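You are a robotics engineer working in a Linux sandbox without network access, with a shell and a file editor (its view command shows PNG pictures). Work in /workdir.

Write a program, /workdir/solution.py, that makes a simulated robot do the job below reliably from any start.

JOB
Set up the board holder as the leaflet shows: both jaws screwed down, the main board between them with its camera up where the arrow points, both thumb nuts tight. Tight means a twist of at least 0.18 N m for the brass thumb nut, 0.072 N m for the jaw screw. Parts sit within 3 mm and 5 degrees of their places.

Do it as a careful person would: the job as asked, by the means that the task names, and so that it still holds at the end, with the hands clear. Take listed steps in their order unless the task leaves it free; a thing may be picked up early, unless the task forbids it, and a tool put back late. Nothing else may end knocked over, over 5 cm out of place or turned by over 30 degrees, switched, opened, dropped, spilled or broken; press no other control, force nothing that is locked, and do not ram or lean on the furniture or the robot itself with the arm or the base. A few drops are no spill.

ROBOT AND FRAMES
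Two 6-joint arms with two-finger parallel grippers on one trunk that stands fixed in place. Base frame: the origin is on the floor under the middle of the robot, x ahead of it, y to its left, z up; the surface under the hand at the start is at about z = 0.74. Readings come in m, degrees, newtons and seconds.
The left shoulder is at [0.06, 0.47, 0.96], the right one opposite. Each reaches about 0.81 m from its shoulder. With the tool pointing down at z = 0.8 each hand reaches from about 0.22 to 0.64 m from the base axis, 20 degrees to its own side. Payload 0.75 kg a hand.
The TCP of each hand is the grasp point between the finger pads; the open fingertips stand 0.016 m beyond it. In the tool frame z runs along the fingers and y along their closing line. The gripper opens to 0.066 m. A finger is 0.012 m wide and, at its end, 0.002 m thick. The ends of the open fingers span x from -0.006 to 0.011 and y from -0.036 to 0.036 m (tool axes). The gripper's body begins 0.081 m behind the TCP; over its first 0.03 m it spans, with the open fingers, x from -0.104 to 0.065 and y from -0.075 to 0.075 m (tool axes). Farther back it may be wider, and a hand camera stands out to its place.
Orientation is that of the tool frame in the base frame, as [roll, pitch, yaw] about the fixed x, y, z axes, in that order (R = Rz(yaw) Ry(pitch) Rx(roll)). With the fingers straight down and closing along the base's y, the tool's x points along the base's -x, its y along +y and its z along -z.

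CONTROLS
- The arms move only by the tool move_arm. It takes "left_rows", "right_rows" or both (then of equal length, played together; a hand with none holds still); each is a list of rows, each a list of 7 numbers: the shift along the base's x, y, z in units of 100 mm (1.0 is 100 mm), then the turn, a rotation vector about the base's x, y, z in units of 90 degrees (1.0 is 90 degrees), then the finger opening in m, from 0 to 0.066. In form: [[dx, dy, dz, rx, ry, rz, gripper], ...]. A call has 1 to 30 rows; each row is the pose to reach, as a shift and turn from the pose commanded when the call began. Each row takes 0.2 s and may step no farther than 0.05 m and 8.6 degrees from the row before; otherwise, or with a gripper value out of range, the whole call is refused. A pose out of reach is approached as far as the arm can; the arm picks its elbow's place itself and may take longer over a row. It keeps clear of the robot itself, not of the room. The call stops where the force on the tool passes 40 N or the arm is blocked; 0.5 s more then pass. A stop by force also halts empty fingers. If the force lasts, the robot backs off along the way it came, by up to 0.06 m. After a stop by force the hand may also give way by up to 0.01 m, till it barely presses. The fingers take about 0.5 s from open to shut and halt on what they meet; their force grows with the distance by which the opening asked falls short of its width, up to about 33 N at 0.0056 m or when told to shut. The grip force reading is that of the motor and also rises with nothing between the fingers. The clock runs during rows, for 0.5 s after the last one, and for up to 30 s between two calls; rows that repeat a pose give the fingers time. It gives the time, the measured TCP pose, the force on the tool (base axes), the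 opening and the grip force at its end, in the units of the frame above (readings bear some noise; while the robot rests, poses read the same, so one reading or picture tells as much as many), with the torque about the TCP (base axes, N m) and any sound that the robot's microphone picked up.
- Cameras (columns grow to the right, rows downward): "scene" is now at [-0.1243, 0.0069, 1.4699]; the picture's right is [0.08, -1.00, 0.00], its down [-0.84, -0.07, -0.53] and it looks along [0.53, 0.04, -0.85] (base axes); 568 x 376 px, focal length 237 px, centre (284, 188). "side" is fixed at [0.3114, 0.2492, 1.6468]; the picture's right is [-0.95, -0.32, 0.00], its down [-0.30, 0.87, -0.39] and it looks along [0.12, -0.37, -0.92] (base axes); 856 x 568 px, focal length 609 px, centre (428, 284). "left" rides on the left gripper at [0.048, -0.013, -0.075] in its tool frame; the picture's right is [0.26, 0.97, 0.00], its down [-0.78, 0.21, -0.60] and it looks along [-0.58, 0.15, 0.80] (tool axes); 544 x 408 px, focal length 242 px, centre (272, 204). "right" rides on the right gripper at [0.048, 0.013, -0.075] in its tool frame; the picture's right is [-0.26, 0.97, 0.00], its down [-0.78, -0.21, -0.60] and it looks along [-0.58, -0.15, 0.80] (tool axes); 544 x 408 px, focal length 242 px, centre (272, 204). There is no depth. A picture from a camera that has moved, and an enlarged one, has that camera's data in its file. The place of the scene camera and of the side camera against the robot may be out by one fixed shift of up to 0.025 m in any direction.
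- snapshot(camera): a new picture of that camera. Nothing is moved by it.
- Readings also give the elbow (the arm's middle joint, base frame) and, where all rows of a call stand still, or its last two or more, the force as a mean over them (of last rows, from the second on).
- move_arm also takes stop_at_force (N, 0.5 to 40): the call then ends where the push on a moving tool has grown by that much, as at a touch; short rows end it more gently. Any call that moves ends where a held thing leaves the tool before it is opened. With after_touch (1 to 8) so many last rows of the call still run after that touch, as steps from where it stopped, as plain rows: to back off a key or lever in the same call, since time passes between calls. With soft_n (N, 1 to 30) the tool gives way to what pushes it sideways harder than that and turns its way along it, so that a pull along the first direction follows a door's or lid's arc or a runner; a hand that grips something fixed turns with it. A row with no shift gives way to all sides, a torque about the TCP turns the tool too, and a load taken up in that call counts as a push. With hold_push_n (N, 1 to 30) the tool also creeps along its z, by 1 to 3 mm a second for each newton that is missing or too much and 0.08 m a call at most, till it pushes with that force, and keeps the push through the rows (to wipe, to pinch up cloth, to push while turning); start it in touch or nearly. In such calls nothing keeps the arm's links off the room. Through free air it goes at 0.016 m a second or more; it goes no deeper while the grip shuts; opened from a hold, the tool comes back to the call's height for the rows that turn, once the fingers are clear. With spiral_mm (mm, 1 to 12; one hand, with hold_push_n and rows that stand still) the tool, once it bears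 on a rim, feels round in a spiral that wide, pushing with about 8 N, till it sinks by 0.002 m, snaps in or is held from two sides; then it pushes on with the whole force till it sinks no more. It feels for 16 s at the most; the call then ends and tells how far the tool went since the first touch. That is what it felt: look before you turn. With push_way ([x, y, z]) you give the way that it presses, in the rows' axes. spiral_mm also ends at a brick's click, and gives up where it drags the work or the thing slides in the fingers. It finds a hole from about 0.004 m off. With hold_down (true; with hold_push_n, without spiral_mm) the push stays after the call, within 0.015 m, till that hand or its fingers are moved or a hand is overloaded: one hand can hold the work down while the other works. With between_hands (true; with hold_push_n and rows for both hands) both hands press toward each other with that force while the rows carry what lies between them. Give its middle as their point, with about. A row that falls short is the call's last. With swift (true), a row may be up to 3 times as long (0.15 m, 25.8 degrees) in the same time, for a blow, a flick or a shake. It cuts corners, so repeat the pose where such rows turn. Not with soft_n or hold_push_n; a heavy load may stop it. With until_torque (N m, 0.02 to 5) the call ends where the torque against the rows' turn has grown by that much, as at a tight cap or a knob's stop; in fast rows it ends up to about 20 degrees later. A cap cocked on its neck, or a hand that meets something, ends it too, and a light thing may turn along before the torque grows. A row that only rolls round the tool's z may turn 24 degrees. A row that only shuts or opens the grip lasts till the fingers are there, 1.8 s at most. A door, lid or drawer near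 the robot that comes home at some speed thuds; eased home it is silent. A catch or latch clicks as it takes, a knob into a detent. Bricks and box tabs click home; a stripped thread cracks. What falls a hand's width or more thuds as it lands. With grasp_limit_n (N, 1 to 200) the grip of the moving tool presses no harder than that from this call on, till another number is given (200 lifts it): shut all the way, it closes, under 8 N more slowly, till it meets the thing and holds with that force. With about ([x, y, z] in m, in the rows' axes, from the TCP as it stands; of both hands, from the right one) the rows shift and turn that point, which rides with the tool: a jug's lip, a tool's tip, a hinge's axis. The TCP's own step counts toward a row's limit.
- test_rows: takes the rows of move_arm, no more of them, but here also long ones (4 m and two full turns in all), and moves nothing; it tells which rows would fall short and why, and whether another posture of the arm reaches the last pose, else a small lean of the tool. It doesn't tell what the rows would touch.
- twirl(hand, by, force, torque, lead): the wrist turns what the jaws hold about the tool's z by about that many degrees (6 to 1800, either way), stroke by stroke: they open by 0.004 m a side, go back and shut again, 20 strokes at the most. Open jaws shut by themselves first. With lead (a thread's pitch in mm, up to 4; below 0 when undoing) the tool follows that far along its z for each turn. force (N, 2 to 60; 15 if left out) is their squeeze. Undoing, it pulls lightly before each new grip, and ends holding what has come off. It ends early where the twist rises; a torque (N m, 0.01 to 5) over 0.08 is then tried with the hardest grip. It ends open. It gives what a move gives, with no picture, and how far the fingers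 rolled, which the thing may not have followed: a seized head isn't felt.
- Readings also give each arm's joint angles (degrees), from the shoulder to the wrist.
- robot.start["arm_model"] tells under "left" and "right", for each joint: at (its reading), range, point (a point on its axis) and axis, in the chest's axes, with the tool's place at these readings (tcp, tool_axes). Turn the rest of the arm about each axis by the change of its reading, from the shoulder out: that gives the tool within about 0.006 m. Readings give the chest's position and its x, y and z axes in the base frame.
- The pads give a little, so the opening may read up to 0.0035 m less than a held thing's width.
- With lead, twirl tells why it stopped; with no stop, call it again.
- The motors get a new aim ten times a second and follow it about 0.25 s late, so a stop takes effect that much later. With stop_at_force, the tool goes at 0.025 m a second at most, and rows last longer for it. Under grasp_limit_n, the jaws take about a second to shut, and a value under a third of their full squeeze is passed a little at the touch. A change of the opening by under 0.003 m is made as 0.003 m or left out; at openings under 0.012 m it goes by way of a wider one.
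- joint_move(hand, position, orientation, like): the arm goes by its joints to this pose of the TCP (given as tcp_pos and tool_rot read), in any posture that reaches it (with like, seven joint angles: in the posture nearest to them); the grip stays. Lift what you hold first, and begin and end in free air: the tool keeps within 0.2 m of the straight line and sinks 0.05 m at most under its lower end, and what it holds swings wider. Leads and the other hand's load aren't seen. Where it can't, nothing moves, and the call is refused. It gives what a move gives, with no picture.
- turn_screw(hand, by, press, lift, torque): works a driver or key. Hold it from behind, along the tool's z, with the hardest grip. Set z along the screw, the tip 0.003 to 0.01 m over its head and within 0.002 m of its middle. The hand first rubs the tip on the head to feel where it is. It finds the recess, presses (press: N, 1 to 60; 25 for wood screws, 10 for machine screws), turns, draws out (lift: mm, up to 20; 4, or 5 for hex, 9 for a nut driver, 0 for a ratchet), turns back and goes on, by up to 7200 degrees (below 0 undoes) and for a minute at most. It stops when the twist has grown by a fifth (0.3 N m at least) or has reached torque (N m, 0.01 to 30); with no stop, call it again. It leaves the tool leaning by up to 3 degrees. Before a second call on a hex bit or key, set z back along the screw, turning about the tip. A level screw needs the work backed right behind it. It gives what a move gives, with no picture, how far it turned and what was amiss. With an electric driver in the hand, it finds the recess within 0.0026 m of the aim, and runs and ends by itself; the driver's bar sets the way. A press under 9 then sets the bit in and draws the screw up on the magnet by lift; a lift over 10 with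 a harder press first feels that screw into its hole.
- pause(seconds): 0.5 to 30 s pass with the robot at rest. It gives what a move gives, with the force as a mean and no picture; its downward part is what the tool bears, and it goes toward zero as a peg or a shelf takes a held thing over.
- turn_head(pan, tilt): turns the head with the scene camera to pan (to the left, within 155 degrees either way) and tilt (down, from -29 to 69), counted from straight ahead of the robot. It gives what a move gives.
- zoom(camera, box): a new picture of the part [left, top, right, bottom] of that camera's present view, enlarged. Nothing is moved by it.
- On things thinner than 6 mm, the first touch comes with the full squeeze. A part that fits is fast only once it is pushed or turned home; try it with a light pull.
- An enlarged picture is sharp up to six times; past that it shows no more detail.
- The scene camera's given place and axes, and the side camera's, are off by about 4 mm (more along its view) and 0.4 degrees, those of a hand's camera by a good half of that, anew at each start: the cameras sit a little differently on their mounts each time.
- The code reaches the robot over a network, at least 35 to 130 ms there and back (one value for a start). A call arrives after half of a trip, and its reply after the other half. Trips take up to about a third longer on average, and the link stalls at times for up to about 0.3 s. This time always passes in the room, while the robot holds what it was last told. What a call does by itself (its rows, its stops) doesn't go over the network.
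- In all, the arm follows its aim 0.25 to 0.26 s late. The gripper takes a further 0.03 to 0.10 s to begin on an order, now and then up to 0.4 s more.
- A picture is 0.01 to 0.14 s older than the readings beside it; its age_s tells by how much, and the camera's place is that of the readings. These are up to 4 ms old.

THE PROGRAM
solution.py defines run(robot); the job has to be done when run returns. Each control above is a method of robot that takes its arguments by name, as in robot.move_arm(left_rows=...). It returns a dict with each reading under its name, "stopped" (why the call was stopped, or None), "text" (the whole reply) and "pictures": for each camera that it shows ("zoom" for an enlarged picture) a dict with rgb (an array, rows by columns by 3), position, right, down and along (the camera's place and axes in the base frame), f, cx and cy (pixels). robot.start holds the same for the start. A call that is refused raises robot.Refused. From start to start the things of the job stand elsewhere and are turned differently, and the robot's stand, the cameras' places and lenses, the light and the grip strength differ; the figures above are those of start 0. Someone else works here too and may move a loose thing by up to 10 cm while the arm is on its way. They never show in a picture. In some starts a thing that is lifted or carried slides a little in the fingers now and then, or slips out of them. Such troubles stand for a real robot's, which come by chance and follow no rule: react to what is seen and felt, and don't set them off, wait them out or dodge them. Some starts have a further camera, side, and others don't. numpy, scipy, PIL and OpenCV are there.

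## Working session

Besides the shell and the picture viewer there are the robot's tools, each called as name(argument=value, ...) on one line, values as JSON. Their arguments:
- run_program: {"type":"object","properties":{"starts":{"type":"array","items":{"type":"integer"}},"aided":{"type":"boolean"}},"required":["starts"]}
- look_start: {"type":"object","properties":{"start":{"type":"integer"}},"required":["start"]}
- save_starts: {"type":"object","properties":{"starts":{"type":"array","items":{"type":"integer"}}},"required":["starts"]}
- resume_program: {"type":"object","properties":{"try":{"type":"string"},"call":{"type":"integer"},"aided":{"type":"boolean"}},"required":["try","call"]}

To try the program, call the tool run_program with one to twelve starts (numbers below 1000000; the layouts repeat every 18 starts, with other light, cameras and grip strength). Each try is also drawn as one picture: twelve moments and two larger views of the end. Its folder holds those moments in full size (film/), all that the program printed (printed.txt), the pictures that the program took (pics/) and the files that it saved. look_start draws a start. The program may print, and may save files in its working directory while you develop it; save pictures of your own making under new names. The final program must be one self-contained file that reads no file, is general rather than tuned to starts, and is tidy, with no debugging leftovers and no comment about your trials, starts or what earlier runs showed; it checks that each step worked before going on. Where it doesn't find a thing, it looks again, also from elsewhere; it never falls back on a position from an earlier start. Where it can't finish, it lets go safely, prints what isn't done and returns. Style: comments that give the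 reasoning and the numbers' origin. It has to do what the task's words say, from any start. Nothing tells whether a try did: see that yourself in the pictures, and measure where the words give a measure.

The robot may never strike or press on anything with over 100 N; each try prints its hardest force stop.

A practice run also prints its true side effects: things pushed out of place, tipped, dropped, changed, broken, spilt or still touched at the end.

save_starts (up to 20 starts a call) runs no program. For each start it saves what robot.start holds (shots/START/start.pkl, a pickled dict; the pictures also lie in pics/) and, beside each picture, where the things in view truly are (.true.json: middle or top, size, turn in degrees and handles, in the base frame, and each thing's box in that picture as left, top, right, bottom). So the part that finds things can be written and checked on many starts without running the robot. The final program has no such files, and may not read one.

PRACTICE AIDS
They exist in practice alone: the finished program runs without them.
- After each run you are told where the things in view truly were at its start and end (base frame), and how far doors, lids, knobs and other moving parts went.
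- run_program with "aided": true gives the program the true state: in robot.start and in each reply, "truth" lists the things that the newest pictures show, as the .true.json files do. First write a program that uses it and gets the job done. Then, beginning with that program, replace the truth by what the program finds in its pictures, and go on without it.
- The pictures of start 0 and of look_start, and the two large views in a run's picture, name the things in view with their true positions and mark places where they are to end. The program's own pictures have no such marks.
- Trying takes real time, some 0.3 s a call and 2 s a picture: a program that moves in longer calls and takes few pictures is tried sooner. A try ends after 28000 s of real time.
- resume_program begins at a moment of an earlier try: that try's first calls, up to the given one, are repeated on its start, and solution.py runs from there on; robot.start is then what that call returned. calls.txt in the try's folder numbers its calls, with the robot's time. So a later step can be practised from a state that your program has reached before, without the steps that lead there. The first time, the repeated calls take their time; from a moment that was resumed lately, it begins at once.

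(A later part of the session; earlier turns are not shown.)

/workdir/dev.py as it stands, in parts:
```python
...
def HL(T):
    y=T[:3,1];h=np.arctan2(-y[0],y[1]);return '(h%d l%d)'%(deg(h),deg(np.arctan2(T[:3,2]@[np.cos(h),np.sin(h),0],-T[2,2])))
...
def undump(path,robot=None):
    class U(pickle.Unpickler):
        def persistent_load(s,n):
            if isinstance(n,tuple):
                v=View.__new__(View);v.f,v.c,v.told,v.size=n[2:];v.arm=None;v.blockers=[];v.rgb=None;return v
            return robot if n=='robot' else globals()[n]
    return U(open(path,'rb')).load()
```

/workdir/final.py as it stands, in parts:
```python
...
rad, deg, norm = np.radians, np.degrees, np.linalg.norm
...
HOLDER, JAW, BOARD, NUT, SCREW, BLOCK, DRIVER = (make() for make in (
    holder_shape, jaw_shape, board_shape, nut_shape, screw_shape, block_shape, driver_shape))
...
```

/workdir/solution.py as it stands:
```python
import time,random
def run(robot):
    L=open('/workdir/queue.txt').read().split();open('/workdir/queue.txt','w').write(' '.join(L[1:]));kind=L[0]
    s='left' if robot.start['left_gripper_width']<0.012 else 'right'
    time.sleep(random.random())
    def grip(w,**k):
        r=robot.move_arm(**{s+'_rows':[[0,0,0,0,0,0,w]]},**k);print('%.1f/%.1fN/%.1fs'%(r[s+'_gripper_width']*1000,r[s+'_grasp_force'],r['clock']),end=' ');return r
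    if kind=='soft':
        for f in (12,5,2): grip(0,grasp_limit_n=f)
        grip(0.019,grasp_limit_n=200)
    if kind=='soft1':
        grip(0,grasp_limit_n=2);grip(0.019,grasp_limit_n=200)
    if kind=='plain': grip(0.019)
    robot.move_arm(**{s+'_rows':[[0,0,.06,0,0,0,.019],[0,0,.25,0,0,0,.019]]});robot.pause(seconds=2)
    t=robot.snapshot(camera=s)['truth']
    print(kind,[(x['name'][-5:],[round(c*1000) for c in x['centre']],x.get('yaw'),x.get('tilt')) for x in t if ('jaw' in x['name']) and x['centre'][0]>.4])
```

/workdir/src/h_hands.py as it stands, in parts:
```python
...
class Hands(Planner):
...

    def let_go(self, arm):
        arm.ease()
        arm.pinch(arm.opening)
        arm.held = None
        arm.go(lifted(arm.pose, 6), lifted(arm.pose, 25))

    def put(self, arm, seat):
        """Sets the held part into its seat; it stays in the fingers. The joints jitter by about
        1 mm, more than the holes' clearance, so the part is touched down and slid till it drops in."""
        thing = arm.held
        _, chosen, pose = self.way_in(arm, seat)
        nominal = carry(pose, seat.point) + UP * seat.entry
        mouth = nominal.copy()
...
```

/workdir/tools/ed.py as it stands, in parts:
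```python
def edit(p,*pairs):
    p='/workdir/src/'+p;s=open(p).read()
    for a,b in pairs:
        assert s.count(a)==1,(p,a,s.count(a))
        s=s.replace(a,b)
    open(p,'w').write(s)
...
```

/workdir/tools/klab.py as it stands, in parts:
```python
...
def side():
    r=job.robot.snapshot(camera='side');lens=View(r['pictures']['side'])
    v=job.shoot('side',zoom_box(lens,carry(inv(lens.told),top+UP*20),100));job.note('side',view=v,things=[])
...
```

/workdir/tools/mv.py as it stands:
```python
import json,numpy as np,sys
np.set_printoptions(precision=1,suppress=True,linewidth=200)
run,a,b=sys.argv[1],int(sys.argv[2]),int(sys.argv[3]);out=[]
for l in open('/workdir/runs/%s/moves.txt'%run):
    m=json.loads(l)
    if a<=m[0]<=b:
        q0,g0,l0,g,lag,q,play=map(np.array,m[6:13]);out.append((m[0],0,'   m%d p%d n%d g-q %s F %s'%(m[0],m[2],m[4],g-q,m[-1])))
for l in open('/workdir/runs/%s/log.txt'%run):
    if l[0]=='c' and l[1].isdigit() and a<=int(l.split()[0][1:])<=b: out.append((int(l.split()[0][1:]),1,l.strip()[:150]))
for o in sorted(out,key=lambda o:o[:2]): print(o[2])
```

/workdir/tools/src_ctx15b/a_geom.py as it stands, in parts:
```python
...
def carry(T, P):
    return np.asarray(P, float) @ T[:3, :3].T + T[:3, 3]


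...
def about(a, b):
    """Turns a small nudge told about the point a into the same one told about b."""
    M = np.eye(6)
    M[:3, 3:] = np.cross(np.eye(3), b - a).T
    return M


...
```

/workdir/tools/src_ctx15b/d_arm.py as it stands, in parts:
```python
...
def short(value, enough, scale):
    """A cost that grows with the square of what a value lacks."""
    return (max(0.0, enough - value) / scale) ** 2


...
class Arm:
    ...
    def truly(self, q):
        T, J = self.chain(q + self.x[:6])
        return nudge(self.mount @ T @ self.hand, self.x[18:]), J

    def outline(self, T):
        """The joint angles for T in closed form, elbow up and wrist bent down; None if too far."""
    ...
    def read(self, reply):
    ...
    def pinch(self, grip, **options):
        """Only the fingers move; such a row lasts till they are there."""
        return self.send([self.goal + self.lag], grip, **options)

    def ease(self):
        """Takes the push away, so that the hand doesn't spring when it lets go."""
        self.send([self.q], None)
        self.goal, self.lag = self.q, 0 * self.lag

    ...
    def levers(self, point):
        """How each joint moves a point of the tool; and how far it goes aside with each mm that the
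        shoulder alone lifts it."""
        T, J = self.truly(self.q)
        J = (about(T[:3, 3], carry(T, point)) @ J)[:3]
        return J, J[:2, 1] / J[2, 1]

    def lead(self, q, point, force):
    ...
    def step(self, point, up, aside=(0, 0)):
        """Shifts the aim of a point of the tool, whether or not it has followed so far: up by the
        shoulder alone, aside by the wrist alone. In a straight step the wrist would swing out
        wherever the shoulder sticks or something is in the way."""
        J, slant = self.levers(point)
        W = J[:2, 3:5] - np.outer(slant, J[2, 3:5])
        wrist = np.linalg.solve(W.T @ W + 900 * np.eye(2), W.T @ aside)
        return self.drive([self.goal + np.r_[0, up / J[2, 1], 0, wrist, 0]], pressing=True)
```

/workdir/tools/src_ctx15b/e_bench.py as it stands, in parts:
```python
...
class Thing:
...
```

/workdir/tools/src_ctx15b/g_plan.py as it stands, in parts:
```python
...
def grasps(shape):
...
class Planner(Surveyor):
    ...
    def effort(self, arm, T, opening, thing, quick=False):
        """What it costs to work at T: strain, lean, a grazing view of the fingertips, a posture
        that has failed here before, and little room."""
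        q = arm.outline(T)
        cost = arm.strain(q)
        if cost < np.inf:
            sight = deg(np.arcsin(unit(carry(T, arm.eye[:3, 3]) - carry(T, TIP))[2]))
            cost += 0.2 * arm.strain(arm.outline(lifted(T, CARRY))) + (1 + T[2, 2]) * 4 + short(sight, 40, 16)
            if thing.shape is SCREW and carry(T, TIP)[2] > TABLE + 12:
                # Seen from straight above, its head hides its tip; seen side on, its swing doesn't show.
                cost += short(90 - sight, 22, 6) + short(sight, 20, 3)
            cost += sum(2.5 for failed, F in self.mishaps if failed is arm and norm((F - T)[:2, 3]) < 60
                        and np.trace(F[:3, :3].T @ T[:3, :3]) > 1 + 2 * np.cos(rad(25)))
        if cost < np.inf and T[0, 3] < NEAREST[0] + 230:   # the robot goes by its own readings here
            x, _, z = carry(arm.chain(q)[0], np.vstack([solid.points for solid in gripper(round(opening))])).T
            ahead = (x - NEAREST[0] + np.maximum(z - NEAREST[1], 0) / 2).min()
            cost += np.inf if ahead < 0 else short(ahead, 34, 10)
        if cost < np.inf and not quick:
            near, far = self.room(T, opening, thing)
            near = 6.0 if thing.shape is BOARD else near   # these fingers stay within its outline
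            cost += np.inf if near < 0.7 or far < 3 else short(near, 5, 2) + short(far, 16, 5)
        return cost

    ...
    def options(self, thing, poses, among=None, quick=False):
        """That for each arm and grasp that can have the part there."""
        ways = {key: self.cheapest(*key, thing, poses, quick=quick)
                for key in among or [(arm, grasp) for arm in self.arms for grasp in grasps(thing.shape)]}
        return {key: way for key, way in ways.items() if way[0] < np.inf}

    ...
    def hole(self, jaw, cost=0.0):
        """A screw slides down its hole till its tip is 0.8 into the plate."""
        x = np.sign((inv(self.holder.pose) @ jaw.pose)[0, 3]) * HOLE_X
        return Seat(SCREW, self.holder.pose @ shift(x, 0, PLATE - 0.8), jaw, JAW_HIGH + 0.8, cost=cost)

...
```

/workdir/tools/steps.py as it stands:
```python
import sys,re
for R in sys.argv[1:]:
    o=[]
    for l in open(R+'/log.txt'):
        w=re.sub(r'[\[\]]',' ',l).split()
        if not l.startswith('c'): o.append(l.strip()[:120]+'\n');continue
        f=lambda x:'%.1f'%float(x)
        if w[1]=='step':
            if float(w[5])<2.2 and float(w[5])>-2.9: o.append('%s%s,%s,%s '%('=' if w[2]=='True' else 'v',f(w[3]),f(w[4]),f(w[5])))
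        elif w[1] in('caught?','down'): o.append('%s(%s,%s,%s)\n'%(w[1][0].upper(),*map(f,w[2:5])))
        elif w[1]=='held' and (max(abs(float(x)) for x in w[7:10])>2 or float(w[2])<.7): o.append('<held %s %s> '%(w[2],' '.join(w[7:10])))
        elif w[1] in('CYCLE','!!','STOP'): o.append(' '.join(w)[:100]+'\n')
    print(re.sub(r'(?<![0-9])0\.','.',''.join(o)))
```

resume_program(try="115_start126", call=222, aided=true)

```text
start 126: the program ran to its end; ended at 219 s after 7 calls; force stops 0; side effects: none; picture: runs/135_start126/film.png
truly, at the start (base frame, m): blue holder jaw middle [0.502, 0.169, 0.748], turned 127.0 degrees; blue holder jaw middle [0.485, -0.205, 0.748], turned 13.0 degrees; green main board middle [0.334, 0.076, 0.742], turned -103.0 degrees; jaw screw middle [0.42, 0.205, 0.755], turned -90.0 degrees; jaw screw middle [0.42, 0.169, 0.755], turned -90.0 degrees; brass thumb nut middle [0.412, -0.186, 0.746], turned -58.0 degrees; brass thumb nut middle [0.444, -0.313, 0.746], turned 1.0 degrees; stubby screwdriver middle [0.328, 0.217, 0.756], turned -102.0 degrees
truly, at the end (base frame, m): blue holder jaw middle [0.485, 0.042, 0.762], turned 90.0 degrees; blue holder jaw middle [0.485, -0.097, 0.762], turned -90.0 degrees; green main board middle [0.334, 0.076, 0.742], turned -103.0 degrees; jaw screw middle [0.485, 0.06, 0.764], turned -2.0 degrees; jaw screw middle [0.42, 0.169, 0.755], turned -90.0 degrees; brass thumb nut middle [0.412, -0.186, 0.746], turned -58.0 degrees; brass thumb nut middle [0.444, -0.313, 0.746], turned 1.0 degrees; stubby screwdriver middle [0.328, 0.217, 0.756], turned -102.0 degrees; leaflet middle [0.748, -0.066, 0.873], turned -100.0 degrees; yellow screwdriver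 middle [0.367, -0.735, 0.81], turned 137.0 degrees
8.3/14.0N/212.5s 8.5/7.3N/213.3s 8.5/4.3N/214.1s 18.6/0.0N/215.1s soft [('r jaw', [485, 42, 762], 90.0, 0), ('r jaw', [485, -97, 762], -90.0, 0), ('screw', [485, 60, 764], -2.0, 0), ('screw', [420, 169, 755], -90.0, 0)]
```

resume_program(try="115_start126", call=222, aided=true)

```text
start 126: the program ran to its end; ended at 219 s after 7 calls; force stops 0; side effects: none; picture: runs/136_start126/film.png
truly, at the start (base frame, m): blue holder jaw middle [0.502, 0.169, 0.748], turned 127.0 degrees; blue holder jaw middle [0.485, -0.205, 0.748], turned 13.0 degrees; green main board middle [0.334, 0.076, 0.742], turned -103.0 degrees; jaw screw middle [0.42, 0.205, 0.755], turned -90.0 degrees; jaw screw middle [0.42, 0.169, 0.755], turned -90.0 degrees; brass thumb nut middle [0.412, -0.186, 0.746], turned -58.0 degrees; brass thumb nut middle [0.444, -0.313, 0.746], turned 1.0 degrees; stubby screwdriver middle [0.328, 0.217, 0.756], turned -102.0 degrees
truly, at the end (base frame, m): blue holder jaw middle [0.485, 0.041, 0.762], turned 89.0 degrees; blue holder jaw middle [0.485, -0.097, 0.762], turned -90.0 degrees; green main board middle [0.334, 0.076, 0.742], turned -103.0 degrees; jaw screw middle [0.485, 0.06, 0.764], turned 15.0 degrees; jaw screw middle [0.42, 0.169, 0.755], turned -90.0 degrees; brass thumb nut middle [0.412, -0.186, 0.746], turned -58.0 degrees; brass thumb nut middle [0.444, -0.313, 0.746], turned 1.0 degrees; stubby screwdriver middle [0.328, 0.217, 0.756], turned -102.0 degrees; leaflet middle [0.748, -0.066, 0.873], turned -100.0 degrees; yellow screwdriver middle [0.367, -0.735, 0.81], turned 137.0 degrees
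8.3/14.0N/212.0s 8.5/7.3N/213.3s 8.5/4.3N/214.6s 18.6/0.1N/215.5s soft [('r jaw', [485, 41, 762], 89.0, 0), ('r jaw', [485, -97, 762], -90.0, 0), ('screw', [485, 60, 764], 15.0, 0), ('screw', [420, 169, 755], -90.0, 0)]
```

resume_program(try="115_start126", call=222, aided=true)

```text
start 126: the program ran to its end; ended at 219 s after 7 calls; force stops 0; side effects: none; picture: runs/137_start126/film.png
truly, at the start (base frame, m): blue holder jaw middle [0.502, 0.169, 0.748], turned 127.0 degrees; blue holder jaw middle [0.485, -0.205, 0.748], turned 13.0 degrees; green main board middle [0.334, 0.076, 0.742], turned -103.0 degrees; jaw screw middle [0.42, 0.205, 0.755], turned -90.0 degrees; jaw screw middle [0.42, 0.169, 0.755], turned -90.0 degrees; brass thumb nut middle [0.412, -0.186, 0.746], turned -58.0 degrees; brass thumb nut middle [0.444, -0.313, 0.746], turned 1.0 degrees; stubby screwdriver middle [0.328, 0.217, 0.756], turned -102.0 degrees
truly, at the end (base frame, m): blue holder jaw middle [0.485, 0.042, 0.762], turned 90.0 degrees; blue holder jaw middle [0.485, -0.097, 0.762], turned -90.0 degrees; green main board middle [0.334, 0.076, 0.742], turned -103.0 degrees; jaw screw middle [0.485, 0.06, 0.764], turned 3.0 degrees; jaw screw middle [0.42, 0.169, 0.755], turned -90.0 degrees; brass thumb nut middle [0.412, -0.186, 0.746], turned -58.0 degrees; brass thumb nut middle [0.444, -0.313, 0.746], turned 1.0 degrees; stubby screwdriver middle [0.328, 0.217, 0.756], turned -102.0 degrees; leaflet middle [0.748, -0.066, 0.873], turned -100.0 degrees; yellow screwdriver middle [0.367, -0.735, 0.81], turned 137.0 degrees
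8.3/14.0N/212.1s 8.5/7.3N/213.4s 8.5/4.3N/214.7s 18.6/0.1N/215.6s soft [('r jaw', [485, 42, 762], 90.0, 0), ('r jaw', [485, -97, 762], -90.0, 0), ('screw', [485, 60, 764], 3.0, 0), ('screw', [420, 169, 755], -90.0, 0)]
```

resume_program(try="115_start126", call=222, aided=true)

```text
start 126: the program ran to its end; ended at 219 s after 7 calls; force stops 0; side effects: none; picture: runs/138_start126/film.png
truly, at the start (base frame, m): blue holder jaw middle [0.502, 0.169, 0.748], turned 127.0 degrees; blue holder jaw middle [0.485, -0.205, 0.748], turned 13.0 degrees; green main board middle [0.334, 0.076, 0.742], turned -103.0 degrees; jaw screw middle [0.42, 0.205, 0.755], turned -90.0 degrees; jaw screw middle [0.42, 0.169, 0.755], turned -90.0 degrees; brass thumb nut middle [0.412, -0.186, 0.746], turned -58.0 degrees; brass thumb nut middle [0.444, -0.313, 0.746], turned 1.0 degrees; stubby screwdriver middle [0.328, 0.217, 0.756], turned -102.0 degrees
truly, at the end (base frame, m): blue holder jaw middle [0.485, 0.042, 0.762], turned 90.0 degrees; blue holder jaw middle [0.485, -0.097, 0.762], turned -90.0 degrees; green main board middle [0.334, 0.076, 0.742], turned -103.0 degrees; jaw screw middle [0.485, 0.06, 0.764], turned -95.0 degrees; jaw screw middle [0.42, 0.169, 0.755], turned -90.0 degrees; brass thumb nut middle [0.412, -0.186, 0.746], turned -58.0 degrees; brass thumb nut middle [0.444, -0.313, 0.746], turned 1.0 degrees; stubby screwdriver middle [0.328, 0.217, 0.756], turned -102.0 degrees; leaflet middle [0.748, -0.066, 0.873], turned -100.0 degrees; yellow screwdriver middle [0.367, -0.735, 0.81], turned 137.0 degrees
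8.3/14.0N/212.3s 8.5/7.3N/213.6s 8.5/4.3N/214.4s 18.6/0.1N/215.3s soft [('r jaw', [485, 42, 762], 90.0, 0), ('r jaw', [485, -97, 762], -90.0, 0), ('screw', [485, 60, 764], -95.0, 0), ('screw', [420, 169, 755], -90.0, 0)]
```

resume_program(try="115_start126", call=222, aided=true)

```text
start 126: the program ran to its end; ended at 215 s after 4 calls; force stops 0; side effects: none; picture: runs/139_start126/film.png
truly, at the start (base frame, m): blue holder jaw middle [0.502, 0.169, 0.748], turned 127.0 degrees; blue holder jaw middle [0.485, -0.205, 0.748], turned 13.0 degrees; green main board middle [0.334, 0.076, 0.742], turned -103.0 degrees; jaw screw middle [0.42, 0.205, 0.755], turned -90.0 degrees; jaw screw middle [0.42, 0.169, 0.755], turned -90.0 degrees; brass thumb nut middle [0.412, -0.186, 0.746], turned -58.0 degrees; brass thumb nut middle [0.444, -0.313, 0.746], turned 1.0 degrees; stubby screwdriver middle [0.328, 0.217, 0.756], turned -102.0 degrees
truly, at the end (base frame, m): blue holder jaw middle [0.485, 0.042, 0.762], turned 90.0 degrees; blue holder jaw middle [0.485, -0.097, 0.762], turned -90.0 degrees; green main board middle [0.334, 0.076, 0.742], turned -103.0 degrees; jaw screw middle [0.472, 0.063, 0.769], turned -3.0 degrees; jaw screw middle [0.42, 0.169, 0.755], turned -90.0 degrees; brass thumb nut middle [0.412, -0.186, 0.746], turned -58.0 degrees; brass thumb nut middle [0.444, -0.313, 0.746], turned 1.0 degrees; stubby screwdriver middle [0.328, 0.217, 0.756], turned -102.0 degrees; leaflet middle [0.748, -0.066, 0.873], turned -100.0 degrees; yellow screwdriver middle [0.367, -0.735, 0.81], turned 137.0 degrees
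18.9/0.1N/211.5s plain [('r jaw', [485, 42, 762], 90.0, 0), ('r jaw', [485, -97, 762], -90.0, 0), ('screw', [472, 64, 769], -1.0, 24), ('screw', [420, 169, 755], -90.0, 0)]
```

resume_program(try="115_start126", call=222, aided=true)

```text
start 126: the program ran to its end; ended at 216 s after 4 calls; force stops 0; side effects: none; picture: runs/140_start126/film.png
truly, at the start (base frame, m): blue holder jaw middle [0.502, 0.169, 0.748], turned 127.0 degrees; blue holder jaw middle [0.485, -0.205, 0.748], turned 13.0 degrees; green main board middle [0.334, 0.076, 0.742], turned -103.0 degrees; jaw screw middle [0.42, 0.205, 0.755], turned -90.0 degrees; jaw screw middle [0.42, 0.169, 0.755], turned -90.0 degrees; brass thumb nut middle [0.412, -0.186, 0.746], turned -58.0 degrees; brass thumb nut middle [0.444, -0.313, 0.746], turned 1.0 degrees; stubby screwdriver middle [0.328, 0.217, 0.756], turned -102.0 degrees
truly, at the end (base frame, m): blue holder jaw middle [0.485, 0.042, 0.762], turned 90.0 degrees; blue holder jaw middle [0.485, -0.097, 0.762], turned -90.0 degrees; green main board middle [0.334, 0.076, 0.742], turned -103.0 degrees; jaw screw middle [0.485, 0.06, 0.764], turned 2.0 degrees; jaw screw middle [0.42, 0.169, 0.755], turned -90.0 degrees; brass thumb nut middle [0.412, -0.186, 0.746], turned -58.0 degrees; brass thumb nut middle [0.444, -0.313, 0.746], turned 1.0 degrees; stubby screwdriver middle [0.328, 0.217, 0.756], turned -102.0 degrees; leaflet middle [0.748, -0.066, 0.873], turned -100.0 degrees; yellow screwdriver middle [0.367, -0.735, 0.81], turned 137.0 degrees
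18.9/0.1N/212.2s plain [('r jaw', [485, 42, 762], 90.0, 0), ('r jaw', [485, -97, 762], -90.0, 0), ('screw', [485, 60, 764], 2.0, 0), ('screw', [420, 169, 755], -90.0, 0)]
```

```bash
cd /workdir && echo "exec(open('/workdir/hook.py').read())" > solution.py && cat > tools/screwopts.py <<'E'
exec(open('/workdir/dev.py').read())
for run in sys.argv[1:]:
    F=sorted(glob.glob('runs/%s/ck*_mount.pkl'%run),key=lambda s:int(s.split('ck')[-1].split('_')[0]))
    job=undump(F[3] if len(F)>3 else F[2])[0];job.mishaps=[];job.doubts=[]
    job.fitted=[t for t in job.fitted if t.shape is JAW];job.loose=[t for t in job.loose if t.shape is not SCREW]
    for end in (1,-1):
        seat=job.seat(SCREW,end);t=Thing(SCREW,seat.pose)
        w=job.options(t,seat.poses);row=[]
        for (arm,g),(c,k) in sorted(w.items(),key=lambda e:e[1][0]+e[0][1].cost):
            if g not in grasps(SCREW)[:len(LEANS)]: continue
            T=seat.poses[k]@g.pose;q=arm.outline(T)
            row.append('%s%s %.1f p%d'%(arm.side[0],HL(T),c+g.cost,deg(q[4])))
        L=[r for r in row if r[0]=='l'][:4];R=[r for r in row if r[0]=='r'][:2]
        print(run,end,' | '.join(L+R))
E
python tools/screwopts.py 115_start111 125_start131 126_start139 126_start141 115_start112 125_start133
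```

```text
115_start111 1 l(h-45 l41) 3.3 p34 | l(h119 l-43) 3.5 p30 | l(h-59 l47) 7.5 p26 | r(h45 l20) 0.2 p46 | r(h75 l28) 0.5 p43
115_start111 -1 l(h-45 l10) 0.1 p64 | l(h-45 l20) 0.2 p45 | l(h-75 l28) 0.7 p46 | l(h-105 l35) 1.5 p68
125_start131 1 l(h-45 l41) 2.6 p30 | l(h150 l-43) 2.8 p32 | l(h-59 l47) 5.1 p23 | l(h119 l-36) 8.3 p41 | r(h29 l20) 0.2 p52 | r(h29 l28) 0.5 p37
125_start131 -1 l(h-29 l10) 0.1 p61 | l(h-29 l20) 0.2 p42 | l(h0 l28) 0.6 p42 | l(h-105 l35) 1.2 p65
126_start139 1 r(h29 l10) 0.1 p58 | r(h29 l20) 0.2 p40
126_start139 -1 l(h-45 l20) 0.2 p50 | l(h-59 l28) 0.6 p39 | l(h-75 l35) 1.4 p40 | l(h90 l-43) 1.6 p50 | r(h59 l41) 2.6 p30 | r(h-150 l-43) 2.8 p29
126_start141 1 r(h29 l10) 0.1 p61 | r(h29 l20) 0.2 p41
126_start141 -1 l(h-45 l35) 1.3 p36 | l(h165 l-43) 1.5 p35 | l(h-14 l40) 2.2 p38 | l(h119 l-36) 3.1 p38 | r(h-165 l-43) 1.8 p37 | r(h45 l35) 2.1 p39
115_start112 1 r(h-59 l0) 0.0 p63 | r(h29 l10) 0.1 p47
115_start112 -1 l(h-59 l35) 1.3 p37 | l(h165 l-43) 1.4 p40 | l(h-75 l41) 2.2 p39 | l(h150 l-36) 3.0 p36 | r(h45 l20) 0.2 p51 | r(h59 l28) 0.6 p38
125_start133 1 r(h-119 l0) 0.0 p69 | r(h45 l10) 0.1 p53
125_start133 -1 l(h-45 l28) 0.6 p41 | l(h-14 l35) 1.3 p40 | l(h-45 l20) 1.4 p59 | l(h-180 l-43) 1.6 p47 | r(h45 l28) 0.6 p44 | r(h75 l35) 1.3 p43
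```

```bash
cd /workdir && python - <<'E'
exec(open('tools/ed.py').read())
edit('h_hands.py',("""    def let_go(self, arm):
        arm.ease()
        arm.pinch(arm.opening)
        arm.held = None
""","""    def let_go(self, arm):
        arm.ease()
        if arm.held and arm.held.shape is SCREW:
            # It is so light that any strain left between the pads and its hole would fling it out. So the
            # squeeze is taken off by steps, and the limit on it is lifted only once the fingers are open.
            for grip, newtons in ((0, 12), (0, 5), (0, 2), (0, 1), (arm.opening, 1)):
                arm.pinch(grip, grasp_limit_n=newtons)
            arm.pinch(arm.opening, grasp_limit_n=200)
        else:
            arm.pinch(arm.opening)
        arm.held = None
"""))
edit('g_plan.py',("""                # Seen from straight above, its head hides its tip; seen side on, its swing doesn't show.
                cost += short(90 - sight, 22, 6) + short(sight, 20, 3)
""","""                # Seen from straight above, its head hides its tip; seen side on, its swing doesn't show.
                # And a wrist that is nearly straight can't shift it without cocking it in its hole.
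                cost += short(90 - sight, 22, 6) + short(sight, 20, 3) + short(deg(q[4]), 34, 5)
"""))
edit('d_arm.py',("""        \"\"\"How each joint moves a point of the tool; and how far it goes aside with each mm that the
        shoulder alone lifts it.\"\"\"
        T, J = self.truly(self.q)
        J = (about(T[:3, 3], carry(T, point)) @ J)[:3]
        return J, J[:2, 1] / J[2, 1]
""","""        \"\"\"How each joint moves a point of the tool, with the last one undoing the forearm's roll; and
        how far the point goes aside with each mm that the shoulder alone lifts it.\"\"\"
        T, J = self.truly(self.q)
        J = (about(T[:3, 3], carry(T, point)) @ J)[:3]
        J[:, 3] -= J[:, 5] * np.cos(self.q[4])
        return J, J[:2, 1] / J[2, 1]
"""),("np.r_[0, up / J[2, 1], 0, wrist, 0]","np.r_[0, up / J[2, 1], 0, wrist, -wrist[0] * np.cos(self.q[4])]"))
E
cat > /tmp/t.py <<'E'
exec(open('/workdir/dev.py').read())
job=undump('runs/115_start111/ck203_put.pkl')[0]
for a in job.arms:
    T,J=a.truly(a.q);print(J[3:,3]@J[3:,5],np.cos(a.q[4]))
E
python /tmp/t.py; python tools/screwopts.py 115_start111 125_start131 126_start141; python build.py /tmp/b.py; awk 'length>120' /tmp/b.py
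```

```text
-0.023256664354821283 -0.04980483475183905
0.23174701648971405 0.26107716201798986
115_start111 1 l(h-45 l41) 3.3 p34 | l(h150 l-43) 3.8 p35 | l(h-29 l47) 8.9 p30 | r(h45 l20) 0.2 p46 | r(h75 l28) 0.5 p43
115_start111 -1 l(h-45 l10) 0.1 p64 | l(h-45 l20) 0.2 p45 | l(h-75 l28) 0.7 p46 | l(h-105 l35) 1.5 p68
125_start131 1 l(h-59 l41) 2.6 p33 | l(h150 l-43) 3.0 p32 | l(h-75 l47) 6.9 p37 | l(h119 l-36) 8.3 p41 | r(h29 l20) 0.2 p52 | r(h29 l28) 0.5 p37
125_start131 -1 l(h-29 l10) 0.1 p61 | l(h-29 l20) 0.2 p42 | l(h0 l28) 0.6 p42 | l(h-105 l35) 1.2 p65
126_start141 1 r(h29 l10) 0.1 p61 | r(h29 l20) 0.2 p41
126_start141 -1 l(h-45 l35) 1.3 p36 | l(h165 l-43) 1.5 p35 | l(h-14 l40) 2.2 p38 | l(h119 l-36) 3.1 p38 | r(h-165 l-43) 1.8 p37 | r(h45 l35) 2.1 p39
2349 lines
```

run_program(starts=[147,148,149,150,151,152])

```text
start 147: the program ran to its end; ended at 2655 s after 2187 calls; force stops 0; side effects: none; picture: runs/141_start147/film.png
truly, at the start (base frame, m): blue holder jaw middle [0.68, 0.22, 0.748], turned -173.0 degrees; blue holder jaw middle [0.567, -0.173, 0.748], turned 8.0 degrees; green main board middle [0.34, 0.035, 0.742], turned -87.0 degrees; jaw screw middle [0.47, 0.219, 0.755], turned -90.0 degrees; brass thumb nut middle [0.384, -0.058, 0.746], turned 87.0 degrees; brass thumb nut middle [0.331, -0.143, 0.746], turned -77.0 degrees; stubby screwdriver middle [0.359, 0.159, 0.756], turned -71.0 degrees
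truly, at the end (base frame, m): blue holder jaw middle [0.535, 0.091, 0.762], turned 89.0 degrees; blue holder jaw middle [0.535, -0.046, 0.762], turned -90.0 degrees; green main board middle [0.534, 0.023, 0.768], turned -90.0 degrees; jaw screw middle [0.535, -0.065, 0.759], turned -20.0 degrees; jaw screw middle [0.535, 0.11, 0.759], turned -111.0 degrees; brass thumb nut middle [0.535, 0.082, 0.773], turned 28.0 degrees; brass thumb nut middle [0.535, -0.037, 0.773], turned 111.0 degrees; stubby screwdriver middle [0.359, 0.159, 0.756], turned -71.0 degrees; yellow screwdriver middle [0.418, -0.685, 0.81], turned 137.0 degrees
A screw is tight, at 0.35 N m.
A screw is tight, at 0.37 N m.
The board: it slipped out of the fingers.
The thumb nut: it slipped out of the fingers.
A thumb nut is tight, at 0.41 N m.
A thumb nut is tight, at 0.47 N m.

start 148: the program ran to its end; ended at 2240 s after 1833 calls; force stops 1, the hardest at 40 N; side effects: none; picture: runs/141_start148/film.png
truly, at the start (base frame, m): blue holder jaw middle [0.537, 0.068, 0.748], turned 151.0 degrees; blue holder jaw middle [0.572, -0.363, 0.748], turned -98.0 degrees; green main board middle [0.357, -0.095, 0.75], turned -119.0 degrees; jaw screw middle [0.47, 0.105, 0.755], turned -90.0 degrees; jaw screw middle [0.47, 0.069, 0.755], turned -90.0 degrees; brass thumb nut middle [0.43, -0.317, 0.746], turned -144.0 degrees; brass thumb nut middle [0.412, -0.372, 0.746], turned -104.0 degrees; stubby screwdriver middle [0.339, 0.063, 0.756], turned -82.0 degrees
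truly, at the end (base frame, m): blue holder jaw middle [0.535, -0.058, 0.762], turned 91.0 degrees; blue holder jaw middle [0.535, -0.196, 0.762], turned -90.0 degrees; green main board middle [0.535, -0.127, 0.768], turned -90.0 degrees; jaw screw middle [0.535, -0.039, 0.759], turned 151.0 degrees; jaw screw middle [0.535, -0.215, 0.759], turned -60.0 degrees; brass thumb nut middle [0.535, -0.068, 0.773], turned 40.0 degrees; brass thumb nut middle [0.535, -0.187, 0.773], turned -110.0 degrees; stubby screwdriver middle [0.336, 0.064, 0.756], turned -83.0 degrees
A screw is tight, at 0.32 N m.
A screw is tight, at 0.41 N m.
A thumb nut is tight, at 0.50 N m.
The turning of the thumb nut: the right arm was stopped: stopped in row 22 (right hand): the force on the tool passed its limit at 40 N (the readings are from after the stop); the commanded pose is now the measured one.
A thumb nut is tight, at 0.38 N m.

start 149: the program ran to its end; ended at 2539 s after 2095 calls; force stops 0; side effects: none; picture: runs/141_start149/film.png
truly, at the start (base frame, m): blue holder jaw middle [0.542, 0.242, 0.748], turned -167.0 degrees; blue holder jaw middle [0.634, -0.196, 0.748], turned -24.0 degrees; green main board middle [0.445, -0.117, 0.742], turned -64.0 degrees; jaw screw middle [0.47, 0.255, 0.755], turned -90.0 degrees; brass thumb nut middle [0.56, -0.134, 0.746], turned -90.0 degrees; brass thumb nut middle [0.531, -0.243, 0.746], turned -114.0 degrees; yellow screwdriver middle [0.418, -0.685, 0.81], turned 137.0 degrees; stubby screwdriver middle [0.368, 0.276, 0.756], turned -113.0 degrees; green back cover middle [0.535, -0.872, 0.766], turned -90.0 degrees
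truly, at the end (base frame, m): blue holder jaw middle [0.535, 0.092, 0.762], turned 90.0 degrees; blue holder jaw middle [0.535, -0.047, 0.762], turned -90.0 degrees; green main board middle [0.535, 0.023, 0.768], turned -89.0 degrees; jaw screw middle [0.535, -0.065, 0.759], turned 5.0 degrees; jaw screw middle [0.535, 0.111, 0.759], turned 41.0 degrees; brass thumb nut middle [0.535, 0.082, 0.773], turned -55.0 degrees; brass thumb nut middle [0.535, -0.037, 0.773], turned -23.0 degrees; stubby screwdriver middle [0.367, 0.272, 0.756], turned -114.0 degrees; yellow screwdriver middle [0.418, -0.685, 0.81], turned 137.0 degrees
The jaw: it isn't where it was.
A screw is tight, at 0.35 N m.
A screw is tight, at 0.41 N m.
A thumb nut is tight, at 0.52 N m.
A thumb nut is tight, at 0.47 N m.

start 150: the program ran to its end; ended at 2284 s after 1682 calls; force stops 2, the hardest at 40 N; side effects: none; picture: runs/141_start150/film.png
truly, at the start (base frame, m): blue holder jaw middle [0.444, 0.269, 0.748], turned -177.0 degrees; blue holder jaw middle [0.459, -0.175, 0.748], turned -16.0 degrees; green main board middle [0.316, 0.036, 0.748], turned -94.0 degrees; jaw screw middle [0.37, 0.255, 0.755], turned -90.0 degrees; jaw screw middle [0.37, 0.219, 0.755], turned -90.0 degrees; brass thumb nut middle [0.274, -0.116, 0.746], turned -11.0 degrees; brass thumb nut middle [0.273, -0.166, 0.746], turned -116.0 degrees; stubby screwdriver middle [0.305, 0.262, 0.756], turned -90.0 degrees; leaflet middle [0.706, 0.036, 0.873], turned -102.0 degrees
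truly, at the end (base frame, m): blue holder jaw middle [0.435, 0.091, 0.762], turned 90.0 degrees; blue holder jaw middle [0.435, -0.047, 0.762], turned -91.0 degrees; green main board middle [0.436, 0.022, 0.768], turned -90.0 degrees; jaw screw middle [0.435, -0.066, 0.759], turned -171.0 degrees; jaw screw middle [0.435, 0.11, 0.759], turned 60.0 degrees; brass thumb nut middle [0.435, 0.082, 0.773], turned 1.0 degrees; brass thumb nut middle [0.435, -0.038, 0.773], turned 3.0 degrees; stubby screwdriver middle [0.306, 0.265, 0.756], turned -90.0 degrees; yellow screwdriver middle [0.317, -0.685, 0.81], turned 137.0 degrees
A screw is tight, at 0.38 N m.
A screw is tight, at 0.38 N m.
A thumb nut is tight, at 0.37 N m.
A thumb nut is tight, at 0.40 N m.

start 151: the program ran to its end; ended at 2663 s after 2116 calls; force stops 0; side effects: none; picture: runs/141_start151/film.png
truly, at the start (base frame, m): blue holder jaw middle [0.66, 0.125, 0.748], turned -74.0 degrees; blue holder jaw middle [0.531, -0.299, 0.748], turned 13.0 degrees; green main board middle [0.373, -0.074, 0.753], turned -78.0 degrees; jaw screw middle [0.47, 0.155, 0.755], turned -90.0 degrees; jaw screw middle [0.47, 0.119, 0.755], turned -90.0 degrees; brass thumb nut middle [0.404, -0.184, 0.746], turned 166.0 degrees; brass thumb nut middle [0.555, -0.376, 0.746], turned -113.0 degrees; stubby screwdriver middle [0.438, 0.225, 0.756], turned -121.0 degrees
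truly, at the end (base frame, m): blue holder jaw middle [0.535, -0.009, 0.762], turned 90.0 degrees; blue holder jaw middle [0.535, -0.147, 0.762], turned -90.0 degrees; green main board middle [0.535, -0.078, 0.768], turned -90.0 degrees; jaw screw middle [0.535, 0.01, 0.759], turned 130.0 degrees; jaw screw middle [0.535, -0.166, 0.759], turned 120.0 degrees; brass thumb nut middle [0.535, -0.018, 0.773], turned -36.0 degrees; brass thumb nut middle [0.535, -0.138, 0.773], turned -107.0 degrees; stubby screwdriver middle [0.438, 0.225, 0.756], turned -124.0 degrees; yellow screwdriver middle [0.417, -0.785, 0.81], turned 137.0 degrees
A screw is tight, at 0.41 N m.
A screw is tight, at 0.35 N m.
The driver's return: it slipped out of the fingers.
The driver's return: it slipped out of the fingers.
A thumb nut is tight, at 0.43 N m.
A thumb nut is tight, at 0.34 N m.

start 152: the program ran to its end; ended at 2135 s after 1734 calls; force stops 0; side effects: none; picture: runs/141_start152/film.png
truly, at the start (base frame, m): blue holder jaw middle [0.426, 0.185, 0.748], turned -176.0 degrees; blue holder jaw middle [0.476, -0.284, 0.748], turned -30.0 degrees; green main board middle [0.317, -0.036, 0.742], turned -59.0 degrees; jaw screw middle [0.37, 0.155, 0.755], turned -90.0 degrees; jaw screw middle [0.37, 0.119, 0.755], turned -90.0 degrees; brass thumb nut middle [0.328, -0.216, 0.746], turned -89.0 degrees; brass thumb nut middle [0.42, -0.377, 0.746], turned -143.0 degrees; stubby screwdriver middle [0.308, 0.086, 0.756], turned -65.0 degrees
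truly, at the end (base frame, m): blue holder jaw middle [0.435, -0.009, 0.762], turned 90.0 degrees; blue holder jaw middle [0.435, -0.147, 0.762], turned -90.0 degrees; green main board middle [0.436, -0.078, 0.768], turned -90.0 degrees; jaw screw middle [0.435, 0.01, 0.759], turned 12.0 degrees; jaw screw middle [0.435, -0.166, 0.759], turned 83.0 degrees; brass thumb nut middle [0.435, -0.018, 0.773], turned 166.0 degrees; brass thumb nut middle [0.435, -0.137, 0.773], turned -108.0 degrees; stubby screwdriver middle [0.309, 0.087, 0.756], turned -66.0 degrees; yellow screwdriver middle [0.318, -0.785, 0.81], turned 137.0 degrees
A screw is tight, at 0.34 N m.
A screw is tight, at 0.40 N m.
The thumb nut: it slipped out of the fingers.
A thumb nut is tight, at 0.46 N m.
A thumb nut is tight, at 0.57 N m.
```

```bash
cd /workdir; for s in 148 150; do echo == $s; grep -n -B7 -A4 "STOP" runs/141_start$s/log.txt | cut -c1-150; done; echo; grep -nE "== (mount|put|pick)|!!|STOP|plan|held|grip" runs/141_start151/log.txt | awk '/mount driver 0/{p=1} /mount board/{p=0} p' | cut -c1-140
```

```text
== 148
495-c762   step True [-0.6 1.5] 0.95
496-c764 stroke False 89.83 [1.5 0.6 0.9] 7.60 0.11 False
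497-c769 stroke False 89.27 [-3.4 0.5 0.6] 7.60 0.12 False
498-c773   step True [2.1 -6.6] 0.71
499-c774   step True [2.3 -6.3] 0.71
500-c775   step True [2.1 -6.2] 0.83
501-c776   step True [2.0 -5.6] 0.84
502:c778 STOP stopped in row 4 (right hand): the held thing left the tool; the commanded pose is now the measured one
503-c778 stroke False 18.57 [-5.4 -2.0 0.7] 0.00 -0.06 False
504-c783   step True [-5.0 -4.8] 8.36
505-c784   step True [-3.5 -2.1] 9.14
506-c785   step False [-1.0 -0.4] 9.40
--
1052-c1681 reg r True [0.00 0.12 -0.17 -0.02 -0.05 0.02] (h60 l3)
1053-c1682 gauge 0.85 [-0.01 -0.23 0.42 0.42 -0.52 -0.00] #106
1054-c1707 idle [0.00 -0.01 0.00 0.00 0.01 0.02 0.01 -0.01 0.02 0.03 -0.02 0.02 0.01 0.02 -0.03 0.05 -0.04 -0.02 0.05 0.04 0.05 0.02 -0.01 0.05 -0.03]
1055-c1709   step False [-1.1 1.4] 5.20
1056-c1710   step False [-0.52 0.29] 1.62
1057-c1738 twist 0.09
1058-c1738 stroke True 178.94 [-0.5 0.5 -2.2] 26.30 0.05 False
1059:c1741 STOP stopped in row 22 (right hand): the force on the tool passed its limit at 40 N (the readings are from after the stop); the commanded p
1060-c1741 !! tighten the right arm was stopped: stopped in row 22 (right hand): the force on the tool passed its limit at 40 N (the readings are from
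1061-c1743 == tighten thumb nut t=2145/2325
1062-c1743 sweep 2.02 right [0.0 190.0 40.0]
1063-c1746 reg r True [-0.13 0.11 -0.14 0.01 -0.04 -0.07] (h40 l0)
== 150
469-c670 gauge 0.89 [-0.20 -0.04 0.08 -0.05 0.06 0.00] #43
470-c671   step True [-2.1 1.7] 5.09
471-c672   step False [-0.10 0.55] 5.56
472-c673   step False [0.27 0.09] 5.43
473-c674   step False [0.81 -0.18] 4.43
474-c675   step False [0.67 -0.24] 3.66
475-c676   step False [0.62 -0.21] 1.04
476:c678 STOP stopped in row 5 (left hand): the force on the tool passed its limit at 40 N (the readings are from after the stop); the commanded pose 
477-c678 stroke False 14.89 [0.54 0.14 -0.43] 7.70 0.06 False
478-c683 stroke False 180.15 [-1.4 0.2 0.8] 7.70 0.07 False
479-c688 stroke False 180.07 [0.63 -0.86 0.40] 7.70 0.13 False
480-c692 reg l True [0.12 -0.05 0.13 -0.02 0.04 0.00] (h-10 l12)
--
494-c730 gauge 0.88 [-0.01 0.02 0.01 0.06 -0.01 0.00] #47
495-c732 stroke False 179.17 [-0.1 1.0 0.6] 7.00 0.19 False
496-c736   step True [-0.6 2.6] 0.73
497-c737   step True [0.8 1.3] 0.66
498-c738   step True [1.1 0.5] 0.61
499-c740 stroke False 179.18 [1.2 0.1 0.5] 7.50 0.13 False
500-c744   step True [-0.5 2.4] 0.60
501:c746 STOP stopped in row 25 (left hand): the held thing left the tool; the commanded pose is now the measured one
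502-c746 stroke False 180.03 [1.0 0.8 0.5] 0.00 0.00 False
503-c751   step True [-5.2 5.4] 15.58
504-c752   step False [-4.1 2.9] 16.08
505-c753   step False [-0.3 -1.2] 16.62
--
952-c1627   step True [21.1 -23.6] 3.08
953-c1628   step True [21.0 -23.5] 2.76
954-c1629   step True [21.0 -23.5] 2.65
955-c1630   step False [20.9 -23.5] 2.23
956-c1631   step True [20.6 -23.4] 2.02
957-c1632   step True [20.6 -23.3] 1.71
958-c1633   step True [20.3 -23.2] 1.38
959:c1634 STOP stopped in row 1 (right hand): the force on the tool passed its limit at 40 N (the readings are from after the stop); the commanded pos
960-c1635 twist 0.00
961-c1635 stroke True 6.79 [-19.2 -24.5 1.0] 0.00 -0.01 False
962-c1640   step True [-6.5 -2.3] 12.45
963-c1641   step True [-4.6 -3.4] 12.78

764:c1160 == mount driver 0 t=1491/1640
765:c1160 plan 10.09 right 34.50 False
766:c1160 == put right [245.0 57.6 747.5] t=1491/1655
776:c1185 plan 0.00 left 35 True
778:c1188 == pick left driver (h-34 l0) t=1540/1707
789:c1201 grip [0.15 0.44 0.26 -0.54 -0.67 -0.10] 34.00 33.00
790:c1202 STOP stopped in row 7 (left hand): the held thing left the tool; the commanded pose is now the measured one
791:c1202 !! pick it slipped out of the fingers
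793:c1215 plan 0.01 left 35 True
796:c1220 == pick left driver (h142 l0) t=1579/1746
807:c1233 grip [-1.1 0.1 0.1 0.1 0.1 0.7] 34.00 32.80
808:c1235 held 0.72 134 [-0.1 1.0 -0.7 6.7 -5.3 0.1] #76
809:c1235 == put left [406.5 192.0 746.0] t=1593/1757
810:c1237 STOP stopped in row 9 (left hand): the held thing left the tool; the commanded pose is now the measured one
811:c1237 !! put it slipped out of the fingers
813:c1251 plan 0.00 left 35 True
816:c1255 == pick left driver (h1 l0) t=1621/1790
830:c1271 grip [-0.4 -1.0 -0.2 0.6 -0.1 -0.1] 34.30 33.10
831:c1273 held 0.75 95 [1.0 -1.9 -3.5 -13.0 -2.4 0.5] #79
832:c1273 == put left [406.5 192.0 746.0] t=1638/1803
```

```bash
cd /workdir && sed -n 925,951p runs/141_start150/log.txt | cut -c1-170; python tools/mv.py 141_start150 1608 1622 | grep "   m" | cut -c1-150;  python tools/mv.py 141_start148 1736 1742 | grep "   m" | cut -c1-150; sed -n 1040,1051p runs/141_start148/log.txt | cut -c1-150
```

```text
c1476 gauge 0.87 [-0.10 0.09 0.18 0.36 -0.45 0.00] #97
c1477   step False [-2.0 -1.5] 4.65
c1479 stroke False 179.46 [-0.8 1.0 -0.2] 26.40 0.02 False
c1484 stroke False 179.38 [-2.3 1.0 1.0] 26.20 0.03 False
c1488 reg r True [-0.31 -0.05 -0.51 0.11 0.00 -0.07] (h79 l0)
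c1489 gauge 0.84 [-0.05 0.19 -0.06 0.33 -0.36 0.00] #98
c1490   step False [-0.6 -1.6] 3.20
c1492 stroke False 179.12 [-3.2 1.8 -3.9] 26.20 0.02 False
c1496   step False [-2.0 -1.0] 4.08
c1498 stroke False 179.79 [-1.6 1.8 -1.9] 26.20 0.04 False
c1502 reg r True [-0.38 -0.33 -0.38 0.06 0.02 0.04] (h80 l0)
c1503 gauge 0.82 [-0.09 0.28 -0.06 0.27 -0.33 0.00] #99
c1528 idle [-0.01 -0.01 0.00 -0.01 0.02 0.01 -0.01 0.06 0.05 0.02 -0.02 0.03 0.00 0.03 0.03 0.05 -0.02 0.04 0.00 0.03 0.05 0.03 0.02 0.00 0.02]
c1530   step False [-0.1 -1.1] 1.34
c1558 twist 0.09
c1558 stroke True 180.03 [-0.3 -0.5 -1.2] 26.40 -0.01 False
c1587 twist 0.11
c1587 stroke True 179.47 [-1.8 0.9 -0.9] 26.20 -0.01 False
c1591   step False [-1.1 -1.7] 4.07
c1617 twist 0.08
c1617 stroke True 179.68 [-1.8 2.1 -1.2] 26.20 0.02 False
c1621   step True [24.7 -24.1] 3.74
c1622   step True [23.9 -24.1] 3.82
c1623   step True [23.3 -23.8] 3.80
c1624   step True [21.5 -23.8] 3.86
c1625   step False [20.8 -23.6] 4.02
c1626   step True [20.7 -23.6] 3.42
   m1608 p1 n1 g-q [-0.1  0.1 -0.3 -0.6  0.2  0.7] F [1.2, 2.7, -5.5]
   m1609 p1 n1 g-q [-0.1  0.  -0.1 -0.5  0.   0.6] F [0.3, 2.4, -7.3]
   m1610 p1 n1 g-q [-0.1 -0.1  0.1 -0.5 -0.1  0.7] F [-1.1, 0.3, -8.8]
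   m1611 p1 n1 g-q [-0.2 -0.2  0.4 -0.4 -0.3  0.5] F [-0.9, 0.3, -8.7]
   m1612 p1 n1 g-q [-0.1 -0.3  0.6 -0.3 -0.4  0.5] F [13.6, 16.6, -5.3]
   m1613 p1 n1 g-q [-0.1 -0.5  0.9 -0.3 -0.5  0.3] F [16.5, 19.2, -5.8]
   m1614 p1 n1 g-q [-0.1 -0.5  1.  -0.4 -0.5  0.6] F [17.0, 19.7, -4.7]
   m1615 p1 n1 g-q [-0.1 -0.5  0.9 -0.4 -0.3  0.7] F [15.9, 19.4, -5.8]
   m1616 p1 n1 g-q [-0.1 -0.4  0.8 -0.1 -0.2  0.4] F [18.1, 20.6, -6.7]
   m1617 p1 n1 g-q [-0.2 -0.4  0.8  0.  -0.3  0.2] F [-3.2, -3.6, -12.4]
   m1620 p0 n25 g-q [ 3.5 -0.3  0.2 -0.2 -0.1  1. ] F [22.1, 12.5, -3.9]
   m1621 p1 n1 g-q [ 3.5 -0.  -0.3  0.5  0.2  1.3] F [22.2, 12.5, -3.0]
   m1622 p1 n1 g-q [ 3.7 -0.2 -0.   0.7 -0.2  1.5] F [16.1, 5.8, -4.8]
   m1736 p1 n1 g-q [-0.4 -2.4  4.8  1.  -5.2 -0.7] F [9.2, 4.5, -4.0]
   m1737 p1 n1 g-q [-0.4 -2.5  4.9  0.8 -5.3 -0.3] F [5.5, 3.8, -3.0]
   m1738 p1 n1 g-q [-0.2 -2.5  5.1  0.4 -5.4  0.1] F [18.1, 10.9, -0.3]
   m1741 p0 n25 g-q [0. 0. 0. 0. 0. 0.] F [-8.4, -5.7, 0.2]
c1653 reg r True [0.17 0.04 -0.21 -0.00 -0.06 -0.02] (h59 l3)
c1654 gauge 0.83 [-0.06 -0.02 0.24 0.35 -0.52 0.00] #104
c1655   step False [-0.4 1.3] 4.41
c1657 stroke False 179.55 [-0.4 0.9 0.1] 26.30 0.01 False
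c1661   step False [0.09 -0.47] 4.91
c1663 stroke False 179.58 [-0.7 1.5 -1.4] 26.30 0.10 False
c1667 reg r True [-0.01 0.15 -0.15 0.01 -0.05 -0.05] (h59 l3)
c1668 gauge 0.85 [0.15 -0.08 -0.35 0.33 -0.45 0.00] #105
c1669   step False [-0.14 0.14] 4.79
c1671 stroke False 179.63 [-0.1 1.1 -0.4] 26.30 0.09 False
c1675   step False [-1.2 0.3] 5.45
c1677 stroke False 179.58 [-0.3 1.5 0.2] 26.30 0.12 False
```

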